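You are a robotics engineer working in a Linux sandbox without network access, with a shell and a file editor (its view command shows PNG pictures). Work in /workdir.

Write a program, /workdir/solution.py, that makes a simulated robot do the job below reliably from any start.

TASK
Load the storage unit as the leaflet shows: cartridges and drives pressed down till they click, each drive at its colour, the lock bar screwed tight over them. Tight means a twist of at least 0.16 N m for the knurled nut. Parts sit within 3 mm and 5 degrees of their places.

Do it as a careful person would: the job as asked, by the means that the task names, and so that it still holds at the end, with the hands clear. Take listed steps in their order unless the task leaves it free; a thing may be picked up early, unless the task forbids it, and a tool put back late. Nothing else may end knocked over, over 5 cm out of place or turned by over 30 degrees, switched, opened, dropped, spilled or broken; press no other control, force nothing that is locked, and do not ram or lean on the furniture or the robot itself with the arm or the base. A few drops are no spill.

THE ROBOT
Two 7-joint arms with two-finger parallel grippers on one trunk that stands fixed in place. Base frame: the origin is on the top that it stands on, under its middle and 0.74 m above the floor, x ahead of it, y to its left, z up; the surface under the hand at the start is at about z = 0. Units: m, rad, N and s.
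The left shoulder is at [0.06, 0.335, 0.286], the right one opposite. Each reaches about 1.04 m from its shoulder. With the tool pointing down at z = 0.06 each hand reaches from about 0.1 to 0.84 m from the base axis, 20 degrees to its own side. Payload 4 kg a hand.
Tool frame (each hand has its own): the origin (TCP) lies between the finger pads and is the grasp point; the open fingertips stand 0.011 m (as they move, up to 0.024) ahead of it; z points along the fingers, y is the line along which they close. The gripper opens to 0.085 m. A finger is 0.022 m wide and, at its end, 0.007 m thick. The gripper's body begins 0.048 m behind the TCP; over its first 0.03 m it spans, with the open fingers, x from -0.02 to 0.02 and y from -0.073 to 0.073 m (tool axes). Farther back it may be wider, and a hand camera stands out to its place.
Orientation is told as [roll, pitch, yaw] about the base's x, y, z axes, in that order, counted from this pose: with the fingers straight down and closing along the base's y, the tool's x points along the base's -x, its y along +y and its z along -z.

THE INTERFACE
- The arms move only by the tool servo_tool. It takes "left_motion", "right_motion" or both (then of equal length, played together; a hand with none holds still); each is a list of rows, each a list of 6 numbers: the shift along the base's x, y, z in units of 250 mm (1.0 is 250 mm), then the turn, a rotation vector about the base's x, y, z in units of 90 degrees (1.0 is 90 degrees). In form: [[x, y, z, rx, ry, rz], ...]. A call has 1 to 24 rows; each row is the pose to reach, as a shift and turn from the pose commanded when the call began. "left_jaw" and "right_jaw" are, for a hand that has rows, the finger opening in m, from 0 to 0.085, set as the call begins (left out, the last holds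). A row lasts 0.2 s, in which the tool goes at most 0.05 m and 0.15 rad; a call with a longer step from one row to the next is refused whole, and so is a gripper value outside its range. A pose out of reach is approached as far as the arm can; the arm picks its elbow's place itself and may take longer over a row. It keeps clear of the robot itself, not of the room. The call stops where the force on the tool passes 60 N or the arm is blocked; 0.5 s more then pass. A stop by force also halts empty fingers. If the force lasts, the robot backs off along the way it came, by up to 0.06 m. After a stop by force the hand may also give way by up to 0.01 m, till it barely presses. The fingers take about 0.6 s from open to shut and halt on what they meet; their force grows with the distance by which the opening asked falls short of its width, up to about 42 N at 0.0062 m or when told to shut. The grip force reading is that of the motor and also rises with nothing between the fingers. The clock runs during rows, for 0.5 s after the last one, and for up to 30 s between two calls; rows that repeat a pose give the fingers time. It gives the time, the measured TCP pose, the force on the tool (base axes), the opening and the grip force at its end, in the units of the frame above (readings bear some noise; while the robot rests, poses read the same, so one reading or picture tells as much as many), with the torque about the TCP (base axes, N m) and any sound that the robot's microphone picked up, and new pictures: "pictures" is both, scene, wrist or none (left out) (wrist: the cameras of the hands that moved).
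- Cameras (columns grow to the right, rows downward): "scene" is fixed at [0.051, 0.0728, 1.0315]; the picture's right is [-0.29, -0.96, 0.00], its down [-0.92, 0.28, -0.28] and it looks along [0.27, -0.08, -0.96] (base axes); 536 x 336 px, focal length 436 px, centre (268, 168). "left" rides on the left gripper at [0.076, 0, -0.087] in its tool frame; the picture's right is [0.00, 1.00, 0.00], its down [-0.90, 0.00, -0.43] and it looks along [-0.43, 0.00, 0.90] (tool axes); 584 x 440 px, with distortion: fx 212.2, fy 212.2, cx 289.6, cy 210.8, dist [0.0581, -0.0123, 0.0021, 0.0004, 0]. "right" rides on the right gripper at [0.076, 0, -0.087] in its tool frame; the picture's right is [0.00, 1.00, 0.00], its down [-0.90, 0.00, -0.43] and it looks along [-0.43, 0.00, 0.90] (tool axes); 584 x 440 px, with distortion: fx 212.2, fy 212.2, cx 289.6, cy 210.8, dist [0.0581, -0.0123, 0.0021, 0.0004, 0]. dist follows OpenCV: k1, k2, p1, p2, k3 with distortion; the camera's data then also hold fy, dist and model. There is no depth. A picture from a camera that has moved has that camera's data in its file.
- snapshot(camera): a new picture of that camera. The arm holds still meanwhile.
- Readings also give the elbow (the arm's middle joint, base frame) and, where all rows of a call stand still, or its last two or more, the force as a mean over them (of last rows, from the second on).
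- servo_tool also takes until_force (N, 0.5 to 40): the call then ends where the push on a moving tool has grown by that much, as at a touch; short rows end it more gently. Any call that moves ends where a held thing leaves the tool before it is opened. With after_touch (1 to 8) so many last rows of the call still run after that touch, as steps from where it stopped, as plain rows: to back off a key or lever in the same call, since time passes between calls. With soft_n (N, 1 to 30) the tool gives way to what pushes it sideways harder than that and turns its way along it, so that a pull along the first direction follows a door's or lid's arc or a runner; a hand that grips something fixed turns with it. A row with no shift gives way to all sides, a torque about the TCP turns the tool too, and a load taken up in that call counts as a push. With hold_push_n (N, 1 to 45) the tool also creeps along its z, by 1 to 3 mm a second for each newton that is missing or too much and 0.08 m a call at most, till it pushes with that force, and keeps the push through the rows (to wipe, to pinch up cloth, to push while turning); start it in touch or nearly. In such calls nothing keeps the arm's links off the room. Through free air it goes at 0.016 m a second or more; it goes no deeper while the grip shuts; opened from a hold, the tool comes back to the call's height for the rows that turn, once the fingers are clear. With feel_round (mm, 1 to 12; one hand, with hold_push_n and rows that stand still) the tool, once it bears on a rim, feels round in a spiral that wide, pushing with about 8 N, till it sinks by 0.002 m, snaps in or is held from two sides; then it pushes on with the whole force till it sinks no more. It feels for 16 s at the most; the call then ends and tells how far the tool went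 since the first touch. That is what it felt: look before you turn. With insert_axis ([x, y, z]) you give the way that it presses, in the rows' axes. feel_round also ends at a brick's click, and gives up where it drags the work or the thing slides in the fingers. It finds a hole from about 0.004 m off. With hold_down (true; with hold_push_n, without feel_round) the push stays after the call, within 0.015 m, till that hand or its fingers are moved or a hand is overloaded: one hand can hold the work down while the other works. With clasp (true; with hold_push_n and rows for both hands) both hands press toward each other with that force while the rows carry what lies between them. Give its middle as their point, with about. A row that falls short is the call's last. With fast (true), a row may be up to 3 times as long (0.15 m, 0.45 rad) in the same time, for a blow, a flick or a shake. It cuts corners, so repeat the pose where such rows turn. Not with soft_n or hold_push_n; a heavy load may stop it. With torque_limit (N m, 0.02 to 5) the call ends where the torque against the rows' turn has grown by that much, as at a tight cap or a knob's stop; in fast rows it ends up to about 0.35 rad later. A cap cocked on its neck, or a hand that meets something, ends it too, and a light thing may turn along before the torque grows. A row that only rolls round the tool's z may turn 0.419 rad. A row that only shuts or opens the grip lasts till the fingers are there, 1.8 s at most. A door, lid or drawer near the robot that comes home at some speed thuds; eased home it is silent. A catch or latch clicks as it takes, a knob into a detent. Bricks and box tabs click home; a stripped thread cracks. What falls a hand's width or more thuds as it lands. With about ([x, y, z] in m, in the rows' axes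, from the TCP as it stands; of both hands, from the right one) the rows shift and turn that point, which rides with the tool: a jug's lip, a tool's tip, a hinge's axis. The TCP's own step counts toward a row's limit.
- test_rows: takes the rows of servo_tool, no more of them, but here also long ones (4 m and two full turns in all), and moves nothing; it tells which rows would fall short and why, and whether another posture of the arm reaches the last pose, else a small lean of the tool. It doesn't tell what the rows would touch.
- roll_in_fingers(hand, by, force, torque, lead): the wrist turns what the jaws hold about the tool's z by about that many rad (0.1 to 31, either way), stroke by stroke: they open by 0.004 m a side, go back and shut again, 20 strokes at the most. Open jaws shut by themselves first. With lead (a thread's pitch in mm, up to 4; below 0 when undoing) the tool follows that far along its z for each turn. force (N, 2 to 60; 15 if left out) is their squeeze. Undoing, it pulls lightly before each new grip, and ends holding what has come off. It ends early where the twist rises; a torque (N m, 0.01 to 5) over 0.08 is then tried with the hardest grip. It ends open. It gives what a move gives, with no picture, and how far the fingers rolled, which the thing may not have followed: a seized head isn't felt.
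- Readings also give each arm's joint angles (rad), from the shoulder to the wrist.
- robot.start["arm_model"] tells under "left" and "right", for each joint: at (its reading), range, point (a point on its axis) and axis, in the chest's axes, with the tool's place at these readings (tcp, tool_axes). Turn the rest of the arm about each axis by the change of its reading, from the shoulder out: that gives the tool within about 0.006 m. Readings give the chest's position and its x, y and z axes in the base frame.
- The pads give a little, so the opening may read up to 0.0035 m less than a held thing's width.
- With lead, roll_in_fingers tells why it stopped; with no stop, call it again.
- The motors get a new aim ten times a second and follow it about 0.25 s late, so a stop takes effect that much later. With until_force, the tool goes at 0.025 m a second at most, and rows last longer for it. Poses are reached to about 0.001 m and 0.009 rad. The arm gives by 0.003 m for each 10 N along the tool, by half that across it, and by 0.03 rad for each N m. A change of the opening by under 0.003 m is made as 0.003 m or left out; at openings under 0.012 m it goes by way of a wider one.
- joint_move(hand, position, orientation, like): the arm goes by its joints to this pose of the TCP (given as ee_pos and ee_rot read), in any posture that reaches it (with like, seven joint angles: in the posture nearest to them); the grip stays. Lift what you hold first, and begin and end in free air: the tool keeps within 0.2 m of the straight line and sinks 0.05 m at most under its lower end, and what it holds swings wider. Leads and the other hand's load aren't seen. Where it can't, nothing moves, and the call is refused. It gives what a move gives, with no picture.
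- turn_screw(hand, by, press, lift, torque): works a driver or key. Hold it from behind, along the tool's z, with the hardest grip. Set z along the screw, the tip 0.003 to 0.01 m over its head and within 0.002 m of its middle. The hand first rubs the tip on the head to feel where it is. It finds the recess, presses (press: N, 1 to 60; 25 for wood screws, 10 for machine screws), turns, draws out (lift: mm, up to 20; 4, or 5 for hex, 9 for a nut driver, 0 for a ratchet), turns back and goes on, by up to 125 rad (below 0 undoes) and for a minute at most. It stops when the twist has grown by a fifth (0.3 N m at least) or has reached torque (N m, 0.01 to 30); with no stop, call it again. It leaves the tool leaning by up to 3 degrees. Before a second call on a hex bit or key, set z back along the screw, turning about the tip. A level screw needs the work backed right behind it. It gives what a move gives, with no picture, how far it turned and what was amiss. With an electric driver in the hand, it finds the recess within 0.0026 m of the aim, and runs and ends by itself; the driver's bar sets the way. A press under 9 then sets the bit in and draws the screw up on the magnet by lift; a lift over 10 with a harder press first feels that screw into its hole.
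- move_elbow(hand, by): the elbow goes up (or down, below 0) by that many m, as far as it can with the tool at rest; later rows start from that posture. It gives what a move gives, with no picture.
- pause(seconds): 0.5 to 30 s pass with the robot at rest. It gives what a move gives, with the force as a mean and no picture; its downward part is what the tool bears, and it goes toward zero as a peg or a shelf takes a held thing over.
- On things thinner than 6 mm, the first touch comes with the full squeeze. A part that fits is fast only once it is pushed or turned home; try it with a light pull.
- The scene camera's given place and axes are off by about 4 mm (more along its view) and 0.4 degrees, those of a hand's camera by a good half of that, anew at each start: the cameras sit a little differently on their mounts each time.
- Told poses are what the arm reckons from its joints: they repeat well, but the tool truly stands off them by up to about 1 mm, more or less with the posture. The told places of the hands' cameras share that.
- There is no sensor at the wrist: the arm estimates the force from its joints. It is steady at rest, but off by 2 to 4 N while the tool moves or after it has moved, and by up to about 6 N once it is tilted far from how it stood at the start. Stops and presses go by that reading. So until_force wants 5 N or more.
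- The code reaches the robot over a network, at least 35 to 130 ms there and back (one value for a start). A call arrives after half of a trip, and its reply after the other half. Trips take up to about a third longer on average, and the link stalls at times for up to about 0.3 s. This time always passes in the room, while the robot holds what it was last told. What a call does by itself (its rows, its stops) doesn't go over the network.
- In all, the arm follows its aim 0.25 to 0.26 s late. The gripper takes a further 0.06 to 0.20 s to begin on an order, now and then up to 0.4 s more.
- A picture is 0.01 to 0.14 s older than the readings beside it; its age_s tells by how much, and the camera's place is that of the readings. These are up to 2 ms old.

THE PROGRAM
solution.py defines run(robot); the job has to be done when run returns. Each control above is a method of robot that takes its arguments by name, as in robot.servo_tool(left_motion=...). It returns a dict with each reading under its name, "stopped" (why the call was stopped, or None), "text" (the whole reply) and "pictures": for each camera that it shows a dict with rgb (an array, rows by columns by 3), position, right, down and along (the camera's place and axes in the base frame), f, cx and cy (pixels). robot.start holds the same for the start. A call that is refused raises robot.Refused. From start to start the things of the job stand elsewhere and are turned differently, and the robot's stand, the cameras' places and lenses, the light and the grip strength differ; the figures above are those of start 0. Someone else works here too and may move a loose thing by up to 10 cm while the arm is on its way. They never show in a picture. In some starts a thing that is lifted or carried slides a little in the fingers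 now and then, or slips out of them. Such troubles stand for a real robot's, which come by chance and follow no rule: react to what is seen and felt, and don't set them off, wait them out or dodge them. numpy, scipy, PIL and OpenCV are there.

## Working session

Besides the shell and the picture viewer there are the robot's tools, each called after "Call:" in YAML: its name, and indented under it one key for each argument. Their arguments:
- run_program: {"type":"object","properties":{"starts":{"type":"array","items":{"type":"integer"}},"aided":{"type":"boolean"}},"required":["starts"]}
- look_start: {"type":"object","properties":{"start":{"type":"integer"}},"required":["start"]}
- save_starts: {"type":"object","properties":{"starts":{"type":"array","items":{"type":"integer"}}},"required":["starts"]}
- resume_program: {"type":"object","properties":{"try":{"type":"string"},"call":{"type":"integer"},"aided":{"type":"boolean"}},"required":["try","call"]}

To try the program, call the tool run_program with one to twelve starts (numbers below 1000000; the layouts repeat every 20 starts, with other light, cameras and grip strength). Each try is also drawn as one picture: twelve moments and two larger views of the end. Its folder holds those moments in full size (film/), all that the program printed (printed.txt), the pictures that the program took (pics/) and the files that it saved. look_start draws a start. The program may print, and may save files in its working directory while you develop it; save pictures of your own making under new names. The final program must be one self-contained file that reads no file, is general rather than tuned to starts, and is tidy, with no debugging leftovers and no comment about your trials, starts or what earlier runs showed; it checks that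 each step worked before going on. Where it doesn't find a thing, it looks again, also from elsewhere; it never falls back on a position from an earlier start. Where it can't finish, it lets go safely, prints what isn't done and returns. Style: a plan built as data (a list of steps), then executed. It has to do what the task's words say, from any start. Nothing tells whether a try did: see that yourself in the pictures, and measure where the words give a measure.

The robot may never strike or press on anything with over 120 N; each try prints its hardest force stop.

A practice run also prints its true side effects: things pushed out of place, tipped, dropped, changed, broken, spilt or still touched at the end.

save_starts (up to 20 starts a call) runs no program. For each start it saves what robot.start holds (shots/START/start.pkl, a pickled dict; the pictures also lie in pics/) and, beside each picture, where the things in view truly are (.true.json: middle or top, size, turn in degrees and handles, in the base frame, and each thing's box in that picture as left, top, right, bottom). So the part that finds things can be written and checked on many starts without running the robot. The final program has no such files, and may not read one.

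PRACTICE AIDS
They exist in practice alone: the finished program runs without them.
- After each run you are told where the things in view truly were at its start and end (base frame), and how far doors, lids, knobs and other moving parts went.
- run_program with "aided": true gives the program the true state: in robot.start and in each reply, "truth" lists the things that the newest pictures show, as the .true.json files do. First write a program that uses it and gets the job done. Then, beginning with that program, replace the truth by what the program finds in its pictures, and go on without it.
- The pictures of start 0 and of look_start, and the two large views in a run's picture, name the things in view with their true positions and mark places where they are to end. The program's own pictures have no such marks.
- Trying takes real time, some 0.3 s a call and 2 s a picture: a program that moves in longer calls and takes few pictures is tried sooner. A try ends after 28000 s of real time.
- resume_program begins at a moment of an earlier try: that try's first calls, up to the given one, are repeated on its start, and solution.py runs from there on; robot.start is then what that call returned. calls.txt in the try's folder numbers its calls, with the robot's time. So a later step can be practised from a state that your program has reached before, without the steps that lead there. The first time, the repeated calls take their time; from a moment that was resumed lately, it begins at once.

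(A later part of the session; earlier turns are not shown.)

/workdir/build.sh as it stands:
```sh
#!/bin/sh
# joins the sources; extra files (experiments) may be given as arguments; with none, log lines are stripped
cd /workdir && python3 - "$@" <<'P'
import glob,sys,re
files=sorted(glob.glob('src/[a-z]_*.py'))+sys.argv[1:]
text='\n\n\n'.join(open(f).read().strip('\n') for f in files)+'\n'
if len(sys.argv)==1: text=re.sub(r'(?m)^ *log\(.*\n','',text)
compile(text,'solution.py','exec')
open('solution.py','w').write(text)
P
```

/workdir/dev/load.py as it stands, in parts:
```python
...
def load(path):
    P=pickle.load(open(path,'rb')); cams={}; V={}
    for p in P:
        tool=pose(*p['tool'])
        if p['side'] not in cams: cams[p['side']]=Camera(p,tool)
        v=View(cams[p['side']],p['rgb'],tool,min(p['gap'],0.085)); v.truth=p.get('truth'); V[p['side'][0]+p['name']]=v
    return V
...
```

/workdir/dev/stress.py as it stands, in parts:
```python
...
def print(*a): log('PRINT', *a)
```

```bash
cd /workdir; cp tmp/sol_v7_final.py solution.py; for s in 215 235 255 275 212 232 190 164; do echo "== $s"; awk '/AIMED/{f=1} f' runs/031_start$s/log.txt | grep -E "AIMED|lowered|felt|SEATED|STOP|PRINT" | cut -d' ' -f1,4- | sed 's/stopped in row 3 ([a-z]* hand): //; s/; the commanded pose.*//' | cut -c1-150; done
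```

```text
== 215
277s AIMED nut 1 [-0.102 -4.1] z error -3.2 tilt 2
278s lowered [-0.517 59.5 146.6] 
289s STOP it sank and bears again, or is held from two sides
290s felt [-0.482 63.2 144.1] [0.400 4.2 -2.5] 
298s SEATED nut 1 True [-0.153 -0.085 10.7] 0
334s AIMED nut 2 [-0.764 0.649] z error -1.6 tilt 11
335s lowered [0.234 -59.8 148.9] 
341s STOP it sank and bears again, or is held from two sides
342s felt [0.157 -60.0 145.7] [0.200 -0.500 -3.4] 
352s SEATED nut 2 True [-0.006 0.131 10.7] 0
== 235
291s AIMED nut 1 [3.6 2.9] z error -5.2 tilt 3
293s lowered [0.531 60.3 144.3] 
310s felt [2.8 63.9 142.0] [2.0 3.4 -2.3] 
319s SEATED nut 1 False [6.4 7.0 9.8] 36
401s AIMED nut 2 [0.330 0.483] z error -1.9 tilt 9
402s lowered [0.692 -59.3 147.9] 
421s felt [-0.024 -59.9 144.3] [-1.3 -1.0 -3.9] 
430s SEATED nut 2 True [0.142 0.248 10.4] 0
== 255
293s AIMED nut 1 [-1.6 -4.4] z error -2.0 tilt 1
295s lowered [0.068 59.6 147.1] 
307s STOP it sank and bears again, or is held from two sides
308s felt [0.596 62.4 144.4] [0.900 3.3 -2.6] 
317s SEATED nut 1 True [-1.1 -1.1 11.1] 0
351s AIMED nut 2 [0.832 0.256] z error -1.9 tilt 7
352s lowered [-0.048 -60.1 147.0] 
358s STOP it sank and bears again, or is held from two sides
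359s felt [0.024 -60.4 146.8] [0.100 -0.500 -0.300] 
368s SEATED nut 2 True [-1.6 0.266 11.3] 0
== 275
327s AIMED nut 1 [-1.4 -2.4] z error -4.3 tilt 2
329s lowered [0.845 60.7 146.1] 
338s STOP it sank and bears again, or is held from two sides
339s felt [1.4 62.9 143.5] [0.600 1.5 -2.6] 
347s SEATED nut 1 True [0.400 0.976 11.2] 0
390s AIMED nut 2 [0.524 1.3] z error 2.1 tilt 13
391s lowered [-0.195 -60.3 148.8] 
397s STOP it sank and bears again, or is held from two sides
398s felt [0.934 -61.4 148.5] [1.1 -1.4 -0.400] 
408s SEATED nut 2 True [0.597 0.156 10.5] 0
== 212
251s AIMED nut 1 [-1.6 -3.5] z error -3.7 tilt 1
253s lowered [0.418 60.3 145.6] 
266s STOP it sank and bears again, or is held from two sides
267s felt [3.0 62.7 143.1] [3.1 2.6 -2.5] 
284s SEATED nut 1 True [-0.026 0.614 10.9] 0
365s AIMED nut 2 [1.0 0.662] z error 0.656 tilt 2
367s lowered [-0.151 -60.4 148.3] 
381s STOP it sank and bears again, or is held from two sides
382s felt [-0.087 -60.7 147.4] [-0.200 -0.200 -0.900] 
400s SEATED nut 2 True [-0.355 0.461 11.1] 0
== 232
276s AIMED nut 1 [-0.774 3.8] z error 0.715 tilt 2
278s lowered [0.128 60.4 148.4] 
292s STOP it sank and bears again, or is held from two sides
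294s felt [0.621 59.1 144.7] [0.600 -1.3 -3.7] 
311s SEATED nut 1 True [0.386 -0.750 10.5] 0
403s AIMED nut 2 [0.434 0.683] z error 0.814 tilt 2
404s lowered [0.295 -60.0 148.2] 
412s STOP it sank and bears again, or is held from two sides
413s felt [0.356 -60.1 147.9] [-0.300 0.400 -0.300] 
430s SEATED nut 2 True [0.085 -0.786 10.4] 0
== 190
248s AIMED nut 1 [3.3 1.0] z error -2.5 tilt 2
250s lowered [-0.154 59.4 146.9] 
268s felt [-3.9 59.3 144.2] [-4.1 0.100 -2.6] 
285s SEATED nut 1 True [0.430 -0.814 10.8] 0
310s AIMED nut 2 [1.1 0.272] z error -2.0 tilt 3
312s lowered [-0.007 -60.5 145.4] 
327s STOP it sank and bears again, or is held from two sides
328s felt [-0.367 -60.5 144.6] [0.500 -0.400 -0.800] 
335s SEATED nut 2 True [0.025 -0.429 10.6] 0
== 164
248s AIMED nut 1 [-3.0 1.5] z error -2.6 tilt 3
249s lowered [1.1 58.3 143.6] 
267s felt [1.0 58.3 142.8] [-0.200 0.600 -0.900] 
283s SEATED nut 1 True [-0.044 0.391 10.6] 0
330s AIMED nut 2 [0.896 -1.3] z error 0.224 tilt 8
332s lowered [0.088 -61.1 148.4] 
341s STOP it sank and bears again, or is held from two sides
342s felt [0.821 -61.8 147.3] [0.800 -1.1 -1.0] 
358s SEATED nut 2 True [-0.163 -0.027 10.5] 0
```

```bash
cd /workdir; ./build.sh; python3 tmp/unused.py; cp -r src tmp/src_v8; cp solution.py tmp/sol_v8_final.py; md5sum solution.py; grep -n "log(" solution.py
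```

```text
unused def run 2003
2017 lines; >120: 0  >130: 0
98c118a5b7c84088114d9bbdef9e5a31  solution.py
497:    r, g, b = np.moveaxis(np.log((rgb + 8) / (board + 8)), -1, 0)
571:        stands_out = ramp(np.abs(np.log(light / cv2.medianBlur(light.clip(0, 255).astype(np.uint8), 61))), 0.12, 0.3)
```

Call:
run_program:
  starts: [300,301,302,303,304,305,306,307,308,309,310,311]

```text
start 300: the program ran to its end; ended at 1493 s after 724 calls; force stops 0; side effects: none; picture: runs/032_start300/film.png
truly, at the start (base frame, m): lock bar middle [0.28, -0.25, 0.02], turned -90.0 degrees; green drive caddy middle [0.355, 0.186, 0.064], turned -90.0 degrees; red drive caddy middle [0.355, 0.29, 0.064], turned -90.0 degrees; blue drive caddy middle [0.355, 0.134, 0.064], turned -90.0 degrees; yellow drive caddy middle [0.355, 0.238, 0.064], turned -90.0 degrees; fan cartridge middle [0.45, -0.128, 0.019], turned -77.0 degrees; power cartridge middle [0.458, -0.287, 0.022], turned -54.0 degrees; knurled nut middle [0.214, 0.111, 0.013], turned -146.0 degrees; knurled nut middle [0.156, 0.144, 0.007], turned 46.0 degrees; storage case middle [0.355, -0.03, 0.078], turned -90.0 degrees; beige job board middle [0.355, -0.03, 0.008], turned -90.0 degrees; storage unit leaflet middle [0.63, -0.03, 0.133], turned -90.0 degrees
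truly, at the end (base frame, m): lock bar middle [0.355, -0.029, 0.138], turned -90.0 degrees; green drive caddy middle [0.355, 0.006, 0.074], turned -90.0 degrees; red drive caddy middle [0.355, -0.018, 0.074], turned 90.0 degrees; blue drive caddy middle [0.355, -0.042, 0.074], turned -90.0 degrees; yellow drive caddy middle [0.355, -0.066, 0.074], turned -90.0 degrees; fan cartridge middle [0.355, 0.062, 0.068], turned 90.0 degrees; power cartridge middle [0.355, -0.122, 0.068], turned 90.0 degrees; knurled nut middle [0.355, 0.03, 0.15], turned -143.0 degrees; knurled nut middle [0.355, -0.09, 0.15], turned 6.0 degrees
fan: it slipped out of the fingers
green: it slipped out of the fingers
red: the left hand was stopped on its way
red: the right hand was stopped on its way
Done: every part is in its place and the nuts are tight.

start 301: the program ran to its end; ended at 1199 s after 511 calls; force stops 0; side effects: none; picture: runs/032_start301/film.png
truly, at the start (base frame, m): lock bar middle [0.28, -0.25, 0.02], turned -90.0 degrees; green drive caddy middle [0.355, 0.186, 0.064], turned -90.0 degrees; red drive caddy middle [0.355, 0.29, 0.064], turned -90.0 degrees; blue drive caddy middle [0.355, 0.134, 0.064], turned -90.0 degrees; yellow drive caddy middle [0.355, 0.238, 0.064], turned -90.0 degrees; fan cartridge middle [0.452, -0.142, 0.019], turned -85.0 degrees; power cartridge middle [0.457, -0.324, 0.022], turned -81.0 degrees; knurled nut middle [0.269, 0.276, 0.013], turned -107.0 degrees; knurled nut middle [0.227, 0.083, 0.013], turned -36.0 degrees; storage case middle [0.355, -0.03, 0.078], turned -90.0 degrees; storage unit leaflet middle [0.63, -0.03, 0.133], turned -90.0 degrees; beige job board middle [0.355, -0.03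, 0.008], turned -90.0 degrees
truly, at the end (base frame, m): lock bar middle [0.355, -0.03, 0.138], turned -90.0 degrees; green drive caddy middle [0.355, 0.006, 0.074], turned -90.0 degrees; red drive caddy middle [0.355, -0.018, 0.074], turned -90.0 degrees; blue drive caddy middle [0.355, -0.042, 0.074], turned -90.0 degrees; yellow drive caddy middle [0.355, -0.066, 0.074], turned -90.0 degrees; fan cartridge middle [0.355, 0.062, 0.068], turned 90.0 degrees; power cartridge middle [0.355, -0.122, 0.068], turned 90.0 degrees; knurled nut middle [0.355, -0.09, 0.15], turned -114.0 degrees; knurled nut middle [0.355, 0.03, 0.15], turned -67.0 degrees
Done: every part is in its place and the nuts are tight.

start 302: the program ran to its end; ended at 1300 s after 551 calls; force stops 0; side effects: none; picture: runs/032_start302/film.png
truly, at the start (base frame, m): lock bar middle [0.28, -0.25, 0.02], turned -90.0 degrees; green drive caddy middle [0.355, 0.186, 0.064], turned -90.0 degrees; red drive caddy middle [0.355, 0.29, 0.064], turned -90.0 degrees; blue drive caddy middle [0.355, 0.134, 0.064], turned -90.0 degrees; yellow drive caddy middle [0.355, 0.238, 0.064], turned -90.0 degrees; fan cartridge middle [0.466, -0.153, 0.019], turned 33.0 degrees; power cartridge middle [0.46, -0.308, 0.022], turned -79.0 degrees; knurled nut middle [0.233, -0.112, 0.013], turned -166.0 degrees; knurled nut middle [0.225, 0.03, 0.013], turned -109.0 degrees; storage case middle [0.355, -0.03, 0.078], turned -90.0 degrees; storage unit leaflet middle [0.63, -0.03, 0.133], turned -90.0 degrees; beige job board middle [0.355, -0.03, 0.008], turned -90.0 degrees
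truly, at the end (base frame, m): lock bar middle [0.355, -0.029, 0.138], turned -90.0 degrees; green drive caddy middle [0.355, 0.006, 0.074], turned -90.0 degrees; red drive caddy middle [0.355, -0.018, 0.074], turned -90.0 degrees; blue drive caddy middle [0.355, -0.042, 0.074], turned -90.0 degrees; yellow drive caddy middle [0.355, -0.066, 0.074], turned -90.0 degrees; fan cartridge middle [0.355, 0.062, 0.068], turned -90.0 degrees; power cartridge middle [0.355, -0.122, 0.068], turned 90.0 degrees; knurled nut middle [0.355, -0.09, 0.15], turned 139.0 degrees; knurled nut middle [0.355, 0.03, 0.15], turned -148.0 degrees
Done: every part is in its place and the nuts are tight.

start 303: the program ran to its end; ended at 1156 s after 493 calls; force stops 0; side effects: none; picture: runs/032_start303/film.png
truly, at the start (base frame, m): lock bar middle [0.28, -0.2, 0.02], turned -90.0 degrees; green drive caddy middle [0.355, 0.236, 0.064], turned -90.0 degrees; red drive caddy middle [0.355, 0.34, 0.064], turned -90.0 degrees; blue drive caddy middle [0.355, 0.184, 0.064], turned -90.0 degrees; yellow drive caddy middle [0.355, 0.288, 0.064], turned -90.0 degrees; fan cartridge middle [0.39, -0.16, 0.058], turned -90.0 degrees; power cartridge middle [0.334, -0.271, 0.058], turned 24.0 degrees; knurled nut middle [0.287, 0.169, 0.013], turned 155.0 degrees; knurled nut middle [0.284, 0.328, 0.013], turned -171.0 degrees; storage case middle [0.355, 0.02, 0.078], turned -90.0 degrees; beige job board middle [0.355, 0.02, 0.008], turned -90.0 degrees; storage unit leaflet middle [0.63, 0.02, 0.133], turned -90.0 degrees
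truly, at the end (base frame, m): lock bar middle [0.356, 0.02, 0.138], turned -90.0 degrees; green drive caddy middle [0.355, 0.056, 0.074], turned -90.0 degrees; red drive caddy middle [0.355, 0.032, 0.074], turned -90.0 degrees; blue drive caddy middle [0.355, 0.008, 0.074], turned -90.0 degrees; yellow drive caddy middle [0.355, -0.016, 0.074], turned -90.0 degrees; fan cartridge middle [0.355, 0.112, 0.068], turned -90.0 degrees; power cartridge middle [0.355, -0.072, 0.068], turned 90.0 degrees; knurled nut middle [0.355, 0.08, 0.15], turned 34.0 degrees; knurled nut middle [0.355, -0.04, 0.15], turned 170.0 degrees
Done: every part is in its place and the nuts are tight.

start 304: the program ran to its end; ended at 1181 s after 504 calls; force stops 0; side effects: none; picture: runs/032_start304/film.png
truly, at the start (base frame, m): lock bar middle [0.28, -0.25, 0.02], turned -90.0 degrees; green drive caddy middle [0.355, 0.186, 0.064], turned -90.0 degrees; red drive caddy middle [0.355, 0.29, 0.064], turned -90.0 degrees; blue drive caddy middle [0.355, 0.134, 0.064], turned -90.0 degrees; yellow drive caddy middle [0.355, 0.238, 0.064], turned -90.0 degrees; fan cartridge middle [0.452, -0.133, 0.019], turned 70.0 degrees; power cartridge middle [0.39, -0.3, 0.058], turned -90.0 degrees; knurled nut middle [0.115, -0.023, 0.007], turned -165.0 degrees; knurled nut middle [0.23, 0.242, 0.013], turned -23.0 degrees; storage case middle [0.355, -0.03, 0.078], turned -90.0 degrees; beige job board middle [0.355, -0.03, 0.008], turned -90.0 degrees; storage unit leaflet middle [0.631, -0.008, 0.133], turned -90.0 degrees
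truly, at the end (base frame, m): lock bar middle [0.355, -0.029, 0.138], turned -90.0 degrees; green drive caddy middle [0.355, 0.006, 0.074], turned -90.0 degrees; red drive caddy middle [0.355, -0.018, 0.074], turned -90.0 degrees; blue drive caddy middle [0.355, -0.042, 0.074], turned -90.0 degrees; yellow drive caddy middle [0.355, -0.066, 0.074], turned -90.0 degrees; fan cartridge middle [0.355, 0.062, 0.068], turned -90.0 degrees; power cartridge middle [0.355, -0.122, 0.068], turned -90.0 degrees; knurled nut middle [0.355, 0.03, 0.15], turned 124.0 degrees; knurled nut middle [0.355, -0.09, 0.15], turned 39.0 degrees
Done: every part is in its place and the nuts are tight.

start 305: the program ran to its end; ended at 1263 s after 512 calls; force stops 0; side effects: none; picture: runs/032_start305/film.png
truly, at the start (base frame, m): lock bar middle [0.23, -0.3, 0.02], turned -90.0 degrees; green drive caddy middle [0.305, 0.136, 0.064], turned -90.0 degrees; red drive caddy middle [0.305, 0.24, 0.064], turned -90.0 degrees; blue drive caddy middle [0.305, 0.084, 0.064], turned -90.0 degrees; yellow drive caddy middle [0.305, 0.188, 0.064], turned -90.0 degrees; fan cartridge middle [0.398, -0.183, 0.019], turned -78.0 degrees; power cartridge middle [0.411, -0.326, 0.022], turned 78.0 degrees; knurled nut middle [0.135, 0.093, 0.009], turned 116.0 degrees; knurled nut middle [0.182, -0.142, 0.013], turned 178.0 degrees; storage unit leaflet middle [0.58, -0.08, 0.133], turned -90.0 degrees; storage case middle [0.305, -0.08, 0.078], turned -90.0 degrees; beige job board middle [0.305, -0.08, 0.008], turned -90.0 degrees
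truly, at the end (base frame, m): lock bar middle [0.305, -0.081, 0.138], turned -90.0 degrees; green drive caddy middle [0.305, -0.044, 0.074], turned -90.0 degrees; red drive caddy middle [0.305, -0.068, 0.074], turned -90.0 degrees; blue drive caddy middle [0.305, -0.092, 0.074], turned -90.0 degrees; yellow drive caddy middle [0.305, -0.116, 0.074], turned -90.0 degrees; fan cartridge middle [0.305, 0.012, 0.068], turned 90.0 degrees; power cartridge middle [0.305, -0.172, 0.068], turned -90.0 degrees; knurled nut middle [0.305, -0.14, 0.15], turned 155.0 degrees; knurled nut middle [0.305, -0.02, 0.15], turned 125.0 degrees
Done: every part is in its place and the nuts are tight.

start 306: the program ran to its end; ended at 1457 s after 639 calls; force stops 0; side effects: none; picture: runs/032_start306/film.png
truly, at the start (base frame, m): lock bar middle [0.23, -0.35, 0.02], turned -90.0 degrees; green drive caddy middle [0.305, 0.086, 0.064], turned -90.0 degrees; red drive caddy middle [0.305, 0.19, 0.064], turned -90.0 degrees; blue drive caddy middle [0.305, 0.034, 0.064], turned -90.0 degrees; yellow drive caddy middle [0.305, 0.138, 0.064], turned -90.0 degrees; fan cartridge middle [0.407, -0.254, 0.019], turned 113.0 degrees; power cartridge middle [0.373, -0.456, 0.022], turned 13.0 degrees; knurled nut middle [0.233, 0.083, 0.013], turned -130.0 degrees; knurled nut middle [0.137, 0.078, 0.01], turned 125.0 degrees; storage unit leaflet middle [0.58, -0.13, 0.133], turned -90.0 degrees; storage case middle [0.305, -0.13, 0.078], turned -90.0 degrees; beige job board middle [0.305, -0.13, 0.008], turned -90.0 degrees
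truly, at the end (base frame, m): lock bar middle [0.305, -0.129, 0.138], turned -90.0 degrees; green drive caddy middle [0.305, -0.094, 0.074], turned -90.0 degrees; red drive caddy middle [0.305, -0.118, 0.074], turned -90.0 degrees; blue drive caddy middle [0.305, -0.142, 0.074], turned -90.0 degrees; yellow drive caddy middle [0.305, -0.166, 0.074], turned -90.0 degrees; fan cartridge middle [0.305, -0.038, 0.068], turned 90.0 degrees; power cartridge middle [0.305, -0.222, 0.068], turned -90.0 degrees; knurled nut middle [0.305, -0.07, 0.15], turned -147.0 degrees; knurled nut middle [0.305, -0.19, 0.15], turned -4.0 degrees; storage case middle [0.305, -0.13, 0.078], turned -90.0 degrees; storage unit leaflet middle [0.58, -0.13, 0.133], turned -90.0 degrees
fan: it slipped out of the fingers
green: it slipped out of the fingers
Done: every part is in its place and the nuts are tight.

start 307: the program ran to its end; ended at 1491 s after 683 calls; force stops 0; side effects: none; picture: runs/032_start307/film.png
truly, at the start (base frame, m): lock bar middle [0.28, -0.25, 0.02], turned -90.0 degrees; green drive caddy middle [0.355, 0.186, 0.064], turned -90.0 degrees; red drive caddy middle [0.355, 0.29, 0.064], turned -90.0 degrees; blue drive caddy middle [0.355, 0.134, 0.064], turned -90.0 degrees; yellow drive caddy middle [0.355, 0.238, 0.064], turned -90.0 degrees; fan cartridge middle [0.453, -0.14, 0.019], turned 71.0 degrees; power cartridge middle [0.39, -0.3, 0.058], turned -90.0 degrees; knurled nut middle [0.226, 0.013, 0.013], turned -54.0 degrees; knurled nut middle [0.15, -0.055, 0.007], turned 36.0 degrees; storage case middle [0.355, -0.03, 0.078], turned -90.0 degrees; storage unit leaflet middle [0.63, -0.03, 0.133], turned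 -90.0 degrees; beige job board middle [0.355, -0.03, 0.008], turned -90.0 degrees
truly, at the end (base frame, m): lock bar middle [0.355, -0.029, 0.138], turned -90.0 degrees; green drive caddy middle [0.355, 0.006, 0.074], turned -90.0 degrees; red drive caddy middle [0.355, -0.018, 0.074], turned -90.0 degrees; blue drive caddy middle [0.355, -0.042, 0.074], turned -90.0 degrees; yellow drive caddy middle [0.355, -0.066, 0.074], turned -90.0 degrees; fan cartridge middle [0.355, 0.062, 0.068], turned -90.0 degrees; power cartridge middle [0.355, -0.122, 0.068], turned -90.0 degrees; knurled nut middle [0.355, 0.03, 0.15], turned -82.0 degrees; knurled nut middle [0.355, -0.09, 0.15], turned 4.0 degrees
blue: it slipped out of the fingers
yellow: it slipped out of the fingers
yellow: it slipped out of the fingers
Done: every part is in its place and the nuts are tight.

start 308: the program ran to its end; ended at 1284 s after 574 calls; force stops 0; side effects: none; picture: runs/032_start308/film.png
truly, at the start (base frame, m): lock bar middle [0.23, -0.35, 0.02], turned -90.0 degrees; green drive caddy middle [0.305, 0.086, 0.064], turned -90.0 degrees; red drive caddy middle [0.305, 0.19, 0.064], turned -90.0 degrees; blue drive caddy middle [0.305, 0.034, 0.064], turned -90.0 degrees; yellow drive caddy middle [0.305, 0.138, 0.064], turned -90.0 degrees; fan cartridge middle [0.399, -0.245, 0.02], turned 49.0 degrees; power cartridge middle [0.394, -0.45, 0.022], turned -141.0 degrees; knurled nut middle [0.189, 0.203, 0.013], turned -95.0 degrees; knurled nut middle [0.172, -0.047, 0.013], turned 106.0 degrees; storage unit leaflet middle [0.58, -0.13, 0.133], turned -90.0 degrees; storage case middle [0.305, -0.13, 0.078], turned -90.0 degrees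; beige job board middle [0.305, -0.13, 0.008], turned -90.0 degrees
truly, at the end (base frame, m): lock bar middle [0.306, -0.129, 0.138], turned -91.0 degrees; green drive caddy middle [0.306, -0.093, 0.074], turned -90.0 degrees; red drive caddy middle [0.306, -0.117, 0.074], turned -90.0 degrees; blue drive caddy middle [0.306, -0.141, 0.074], turned -90.0 degrees; yellow drive caddy middle [0.306, -0.165, 0.074], turned -91.0 degrees; fan cartridge middle [0.307, -0.037, 0.068], turned 90.0 degrees; power cartridge middle [0.305, -0.221, 0.068], turned 90.0 degrees; knurled nut middle [0.305, -0.189, 0.15], turned -164.0 degrees; knurled nut middle [0.306, -0.069, 0.15], turned 56.0 degrees; storage case middle [0.306, -0.129, 0.078], turned -90.0 degrees; storage unit leaflet middle [0.58, -0.13, 0.133], turned -90.0 degrees
nut 2: it slipped out of the fingers
Done: every part is in its place and the nuts are tight.

start 309: the program ran to its end; ended at 1085 s after 467 calls; force stops 0; side effects: none; picture: runs/032_start309/film.png
truly, at the start (base frame, m): lock bar middle [0.28, -0.25, 0.02], turned -90.0 degrees; green drive caddy middle [0.355, 0.186, 0.064], turned -90.0 degrees; red drive caddy middle [0.355, 0.29, 0.064], turned -90.0 degrees; blue drive caddy middle [0.355, 0.134, 0.064], turned -90.0 degrees; yellow drive caddy middle [0.355, 0.238, 0.064], turned -90.0 degrees; fan cartridge middle [0.39, -0.21, 0.058], turned -90.0 degrees; power cartridge middle [0.39, -0.3, 0.058], turned -90.0 degrees; knurled nut middle [0.212, 0.207, 0.013], turned -174.0 degrees; knurled nut middle [0.244, -0.074, 0.013], turned 36.0 degrees; storage case middle [0.355, -0.03, 0.078], turned -90.0 degrees; storage unit leaflet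 middle [0.63, -0.03, 0.133], turned -90.0 degrees; beige job board middle [0.355, -0.03, 0.008], turned -90.0 degrees
truly, at the end (base frame, m): lock bar middle [0.355, -0.029, 0.138], turned -90.0 degrees; green drive caddy middle [0.355, 0.006, 0.074], turned -90.0 degrees; red drive caddy middle [0.355, -0.018, 0.074], turned -90.0 degrees; blue drive caddy middle [0.355, -0.042, 0.074], turned -90.0 degrees; yellow drive caddy middle [0.355, -0.066, 0.074], turned -90.0 degrees; fan cartridge middle [0.355, 0.062, 0.068], turned -90.0 degrees; power cartridge middle [0.355, -0.122, 0.068], turned -90.0 degrees; knurled nut middle [0.355, -0.09, 0.15], turned 107.0 degrees; knurled nut middle [0.355, 0.03, 0.15], turned -86.0 degrees
Done: every part is in its place and the nuts are tight.

start 310: the program ran to its end; ended at 1216 s after 523 calls; force stops 0; side effects: none; picture: runs/032_start310/film.png
truly, at the start (base frame, m): lock bar middle [0.28, -0.25, 0.02], turned -90.0 degrees; green drive caddy middle [0.355, 0.186, 0.064], turned -90.0 degrees; red drive caddy middle [0.355, 0.29, 0.064], turned -90.0 degrees; blue drive caddy middle [0.355, 0.134, 0.064], turned -90.0 degrees; yellow drive caddy middle [0.355, 0.238, 0.064], turned -90.0 degrees; fan cartridge middle [0.461, -0.177, 0.019], turned 94.0 degrees; power cartridge middle [0.39, -0.3, 0.058], turned -90.0 degrees; knurled nut middle [0.231, 0.0, 0.013], turned 133.0 degrees; knurled nut middle [0.212, -0.062, 0.013], turned 63.0 degrees; storage unit leaflet middle [0.631, -0.058, 0.133], turned -90.0 degrees; storage case middle [0.355, -0.03, 0.078], turned -90.0 degrees; beige job board middle [0.355, -0.03, 0.008], turned -90.0 degrees
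truly, at the end (base frame, m): lock bar middle [0.355, -0.031, 0.138], turned -90.0 degrees; green drive caddy middle [0.355, 0.006, 0.074], turned -90.0 degrees; red drive caddy middle [0.355, -0.018, 0.074], turned -90.0 degrees; blue drive caddy middle [0.355, -0.042, 0.074], turned -90.0 degrees; yellow drive caddy middle [0.355, -0.066, 0.074], turned -90.0 degrees; fan cartridge middle [0.355, 0.062, 0.068], turned 90.0 degrees; power cartridge middle [0.355, -0.122, 0.068], turned -90.0 degrees; knurled nut middle [0.355, 0.03, 0.15], turned 108.0 degrees; knurled nut middle [0.355, -0.09, 0.15], turned 39.0 degrees
Done: every part is in its place and the nuts are tight.

start 311: the program ran to its end; ended at 1178 s after 505 calls; force stops 0; side effects: none; picture: runs/032_start311/film.png
truly, at the start (base frame, m): lock bar middle [0.23, -0.3, 0.02], turned -90.0 degrees; green drive caddy middle [0.305, 0.136, 0.064], turned -90.0 degrees; red drive caddy middle [0.305, 0.24, 0.064], turned -90.0 degrees; blue drive caddy middle [0.305, 0.084, 0.064], turned -90.0 degrees; yellow drive caddy middle [0.305, 0.188, 0.064], turned -90.0 degrees; fan cartridge middle [0.414, -0.164, 0.019], turned 12.0 degrees; power cartridge middle [0.34, -0.35, 0.058], turned -90.0 degrees; knurled nut middle [0.133, -0.089, 0.007], turned -177.0 degrees; knurled nut middle [0.2, -0.001, 0.013], turned -38.0 degrees; storage unit leaflet middle [0.58, -0.08, 0.133], turned -90.0 degrees; storage case middle [0.305, -0.08, 0.078], turned -90.0 degrees; beige job board middle [0.305, -0.08, 0.008], turned -90.0 degrees
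truly, at the end (base frame, m): lock bar middle [0.305, -0.079, 0.138], turned -90.0 degrees; green drive caddy middle [0.305, -0.044, 0.074], turned -90.0 degrees; red drive caddy middle [0.305, -0.068, 0.074], turned -90.0 degrees; blue drive caddy middle [0.305, -0.092, 0.074], turned -90.0 degrees; yellow drive caddy middle [0.305, -0.116, 0.074], turned -90.0 degrees; fan cartridge middle [0.305, 0.012, 0.068], turned 90.0 degrees; power cartridge middle [0.305, -0.172, 0.068], turned -90.0 degrees; knurled nut middle [0.305, -0.02, 0.15], turned 156.0 degrees; knurled nut middle [0.305, -0.14, 0.15], turned 175.0 degrees
Done: every part is in its place and the nuts are tight.
```

```bash
cd /workdir; cat runs/032_start300/printed.txt; awk '$2>560 && $2<900' runs/032_start300/calls.txt | awk '{printf "%s:%d%s ", $1,$2,($4=="servo_tool"?"":"["substr($4,1,5)"]")}'; echo; python3 - <<'E'
import json,glob,os
for f in sorted(glob.glob('/workdir/runs/032_start300/pics/*.json')):
    n=int(os.path.basename(f)[:3])
    if 280<=n<=520:
        d=json.load(open(f)); print(os.path.basename(f)[:5],[round(x,2) for x in d['position']],end='; ')
E
```

```text
fan: it slipped out of the fingers
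green: it slipped out of the fingers
red: the left hand was stopped on its way
red: the right hand was stopped on its way
Done: every part is in its place and the nuts are tight.
360:564[joint] 361:564[test_] 362:564 363:565 364:566 365:570[joint] 366:570[test_] 367:571 368:572 369:573 370:578[joint] 371:578[test_] 372:579 373:580 374:582 375:583 376:583 377:585 378:585 379:590[joint] 380:590[test_] 381:592 382:592 383:593 384:598[joint] 385:598[test_] 386:599 387:600 388:601 389:605[joint] 390:605[test_] 391:606 392:607 393:608 394:617[joint] 395:617[test_] 396:618 397:619 398:619 399:624[joint] 400:625[test_] 401:625 402:626 403:627 404:631[joint] 405:631[test_] 406:632 407:633 408:655 409:659[joint] 410:659[test_] 411:660 412:662 413:663 414:664 415:664 416:665 417:667 418:668 419:670 420:671 421:676 422:677 423:678 424:679 425:679 426:682 427:683 428:684 429:687 430:691[joint] 431:691[test_] 432:692 433:693 434:694 435:695 436:695 437:696 438:700 439:701 440:702 441:704 442:707 443:708 444:709 445:711 446:711 447:712 448:713 449:714 450:715 451:715 452:716 453:720 454:722 455:723 456:725 457:726[joint] 458:726[test_] 459:727 460:728 461:730 462:731 463:731 464:732 465:734 466:735 467:737 468:742[joint] 469:742[test_] 470:747[joint] 471:747[test_] 472:748 473:749 474:750 475:751 476:752 477:752 478:756 479:757 480:758 481:760 482:762 483:762 484:763 485:765 486:765 487:766 488:767 489:768 490:769 491:769 492:770 493:774 494:775 495:777 496:778 497:784[joint] 498:784[test_] 499:789[joint] 500:789[test_] 501:790 502:791 503:793 504:794 505:795 506:796 507:798 508:804[joint] 509:804[test_] 510:807[joint] 511:807[test_] 512:808 513:809 514:810 515:812 516:812 517:813 518:817 519:818 520:819 521:821 522:824 523:824 524:825 525:827 526:828 527:829 528:830 529:830 530:831 531:832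 532:833 533:837 534:839 535:840 536:841 537:847[joint] 538:847[test_] 539:852[joint] 540:852[test_] 541:854 542:854 543:856 544:857 545:858 546:858 547:860 548:861 549:864 550:871[joint] 551:871[test_] 552:872 553:874 554:875 555:876 556:877 557:879 558:880 559:881 560:882 561:885 562:885 563:886 564:887 565:888 566:889 567:890 568:890 569:891 570:892 571:893 572:893 573:894 574:895 575:896 576:896 577:898 
286_l [0.35, 0.11, 0.39]; 288_l [0.36, 0.11, 0.25]; 301_r [0.22, -0.03, 0.37]; 306_r [0.36, 0.1, 0.37]; 312_r [0.49, -0.02, 0.37]; 319_l [0.18, 0.19, 0.37]; 325_l [0.36, 0.01, 0.37]; 330_l [0.53, 0.17, 0.37]; 335_l [0.36, 0.14, 0.4]; 337_l [0.36, 0.14, 0.27]; 346_l [0.35, -0.07, 0.36]; 351_l [0.36, -0.07, 0.27]; 357_l [0.35, -0.07, 0.28]; 369_l [0.35, -0.07, 0.28]; 380_l [0.36, 0.21, 0.39]; 382_l [0.35, 0.21, 0.25]; 391_l [0.36, -0.09, 0.36]; 401_r [0.22, -0.03, 0.37]; 406_r [0.36, 0.1, 0.37]; 411_r [0.49, -0.02, 0.37]; 416_r [0.36, 0.06, 0.28]; 426_r [0.22, -0.03, 0.37]; 431_r [0.35, 0.1, 0.37]; 436_r [0.49, -0.02, 0.37]; 442_r [0.18, -0.02, 0.37]; 447_r [0.36, 0.16, 0.37]; 452_r [0.53, -0.0, 0.37]; 457_r [0.21, -0.04, 0.41]; 459_r [0.2, -0.04, 0.18]; 469_r [0.36, -0.29, 0.16]; 479_r [0.35, -0.33, 0.39]; 481_r [0.36, -0.33, 0.25]; 490_r [0.36, 0.06, 0.36]; 495_r [0.35, 0.06, 0.27]; 508_r [0.36, 0.06, 0.28]; 520_l [0.35, 0.06, 0.38]; 
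```

View /workdir/runs/032_start300/film.png

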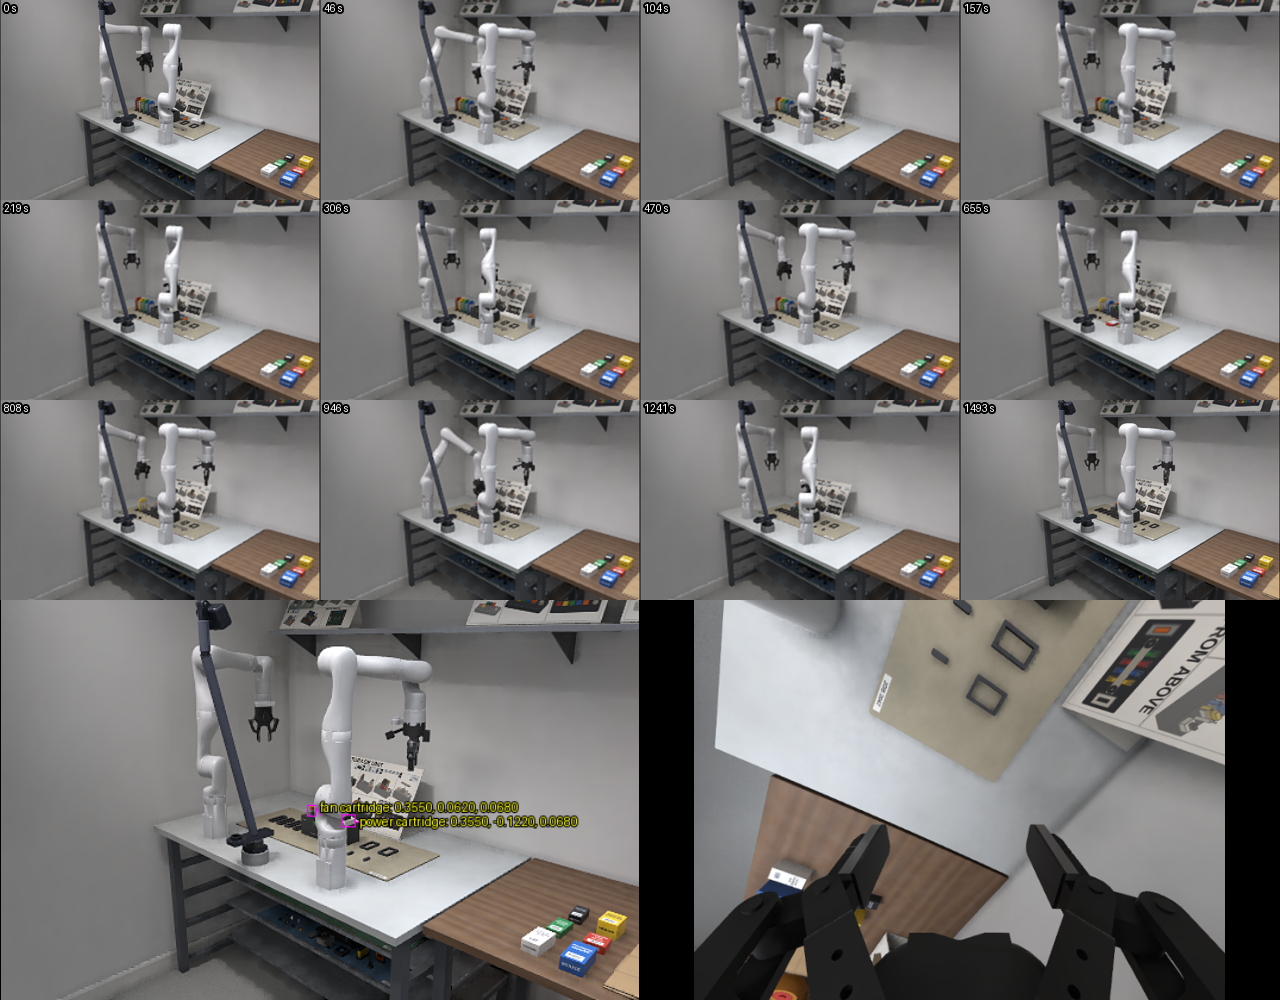

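```bash
cd /workdir && md5sum solution.py tmp/sol_v8_final.py && wc -l solution.py && cat runs/032_start300/printed.txt | head -60 && ls runs/032_start300/pics | wc -l
```

```text
98c118a5b7c84088114d9bbdef9e5a31  solution.py
98c118a5b7c84088114d9bbdef9e5a31  tmp/sol_v8_final.py
2016 solution.py
fan: it slipped out of the fingers
green: it slipped out of the fingers
red: the left hand was stopped on its way
red: the right hand was stopped on its way
Done: every part is in its place and the nuts are tight.
218
```

```bash
cd /workdir && ls runs/032_start300/ && ls runs/032_start300/pics | grep png | awk -F_ '$1>=370 && $1<=460' | tr '\n' ' '; echo; head -5 runs/032_start300/calls.txt
```

```text
calls.txt
film
film.png
pics
printed.txt
solution.py
380_left.png 382_left.png 391_left.png 401_right.png 406_right.png 411_right.png 416_right.png 426_right.png 431_right.png 436_right.png 442_right.png 447_right.png 452_right.png 457_right.png 459_right.png 
1 2.1 s joint_move
2 2.2 s test_rows
3 4.3 s joint_move
4 4.3 s test_rows
5 5.1 s servo_tool
```

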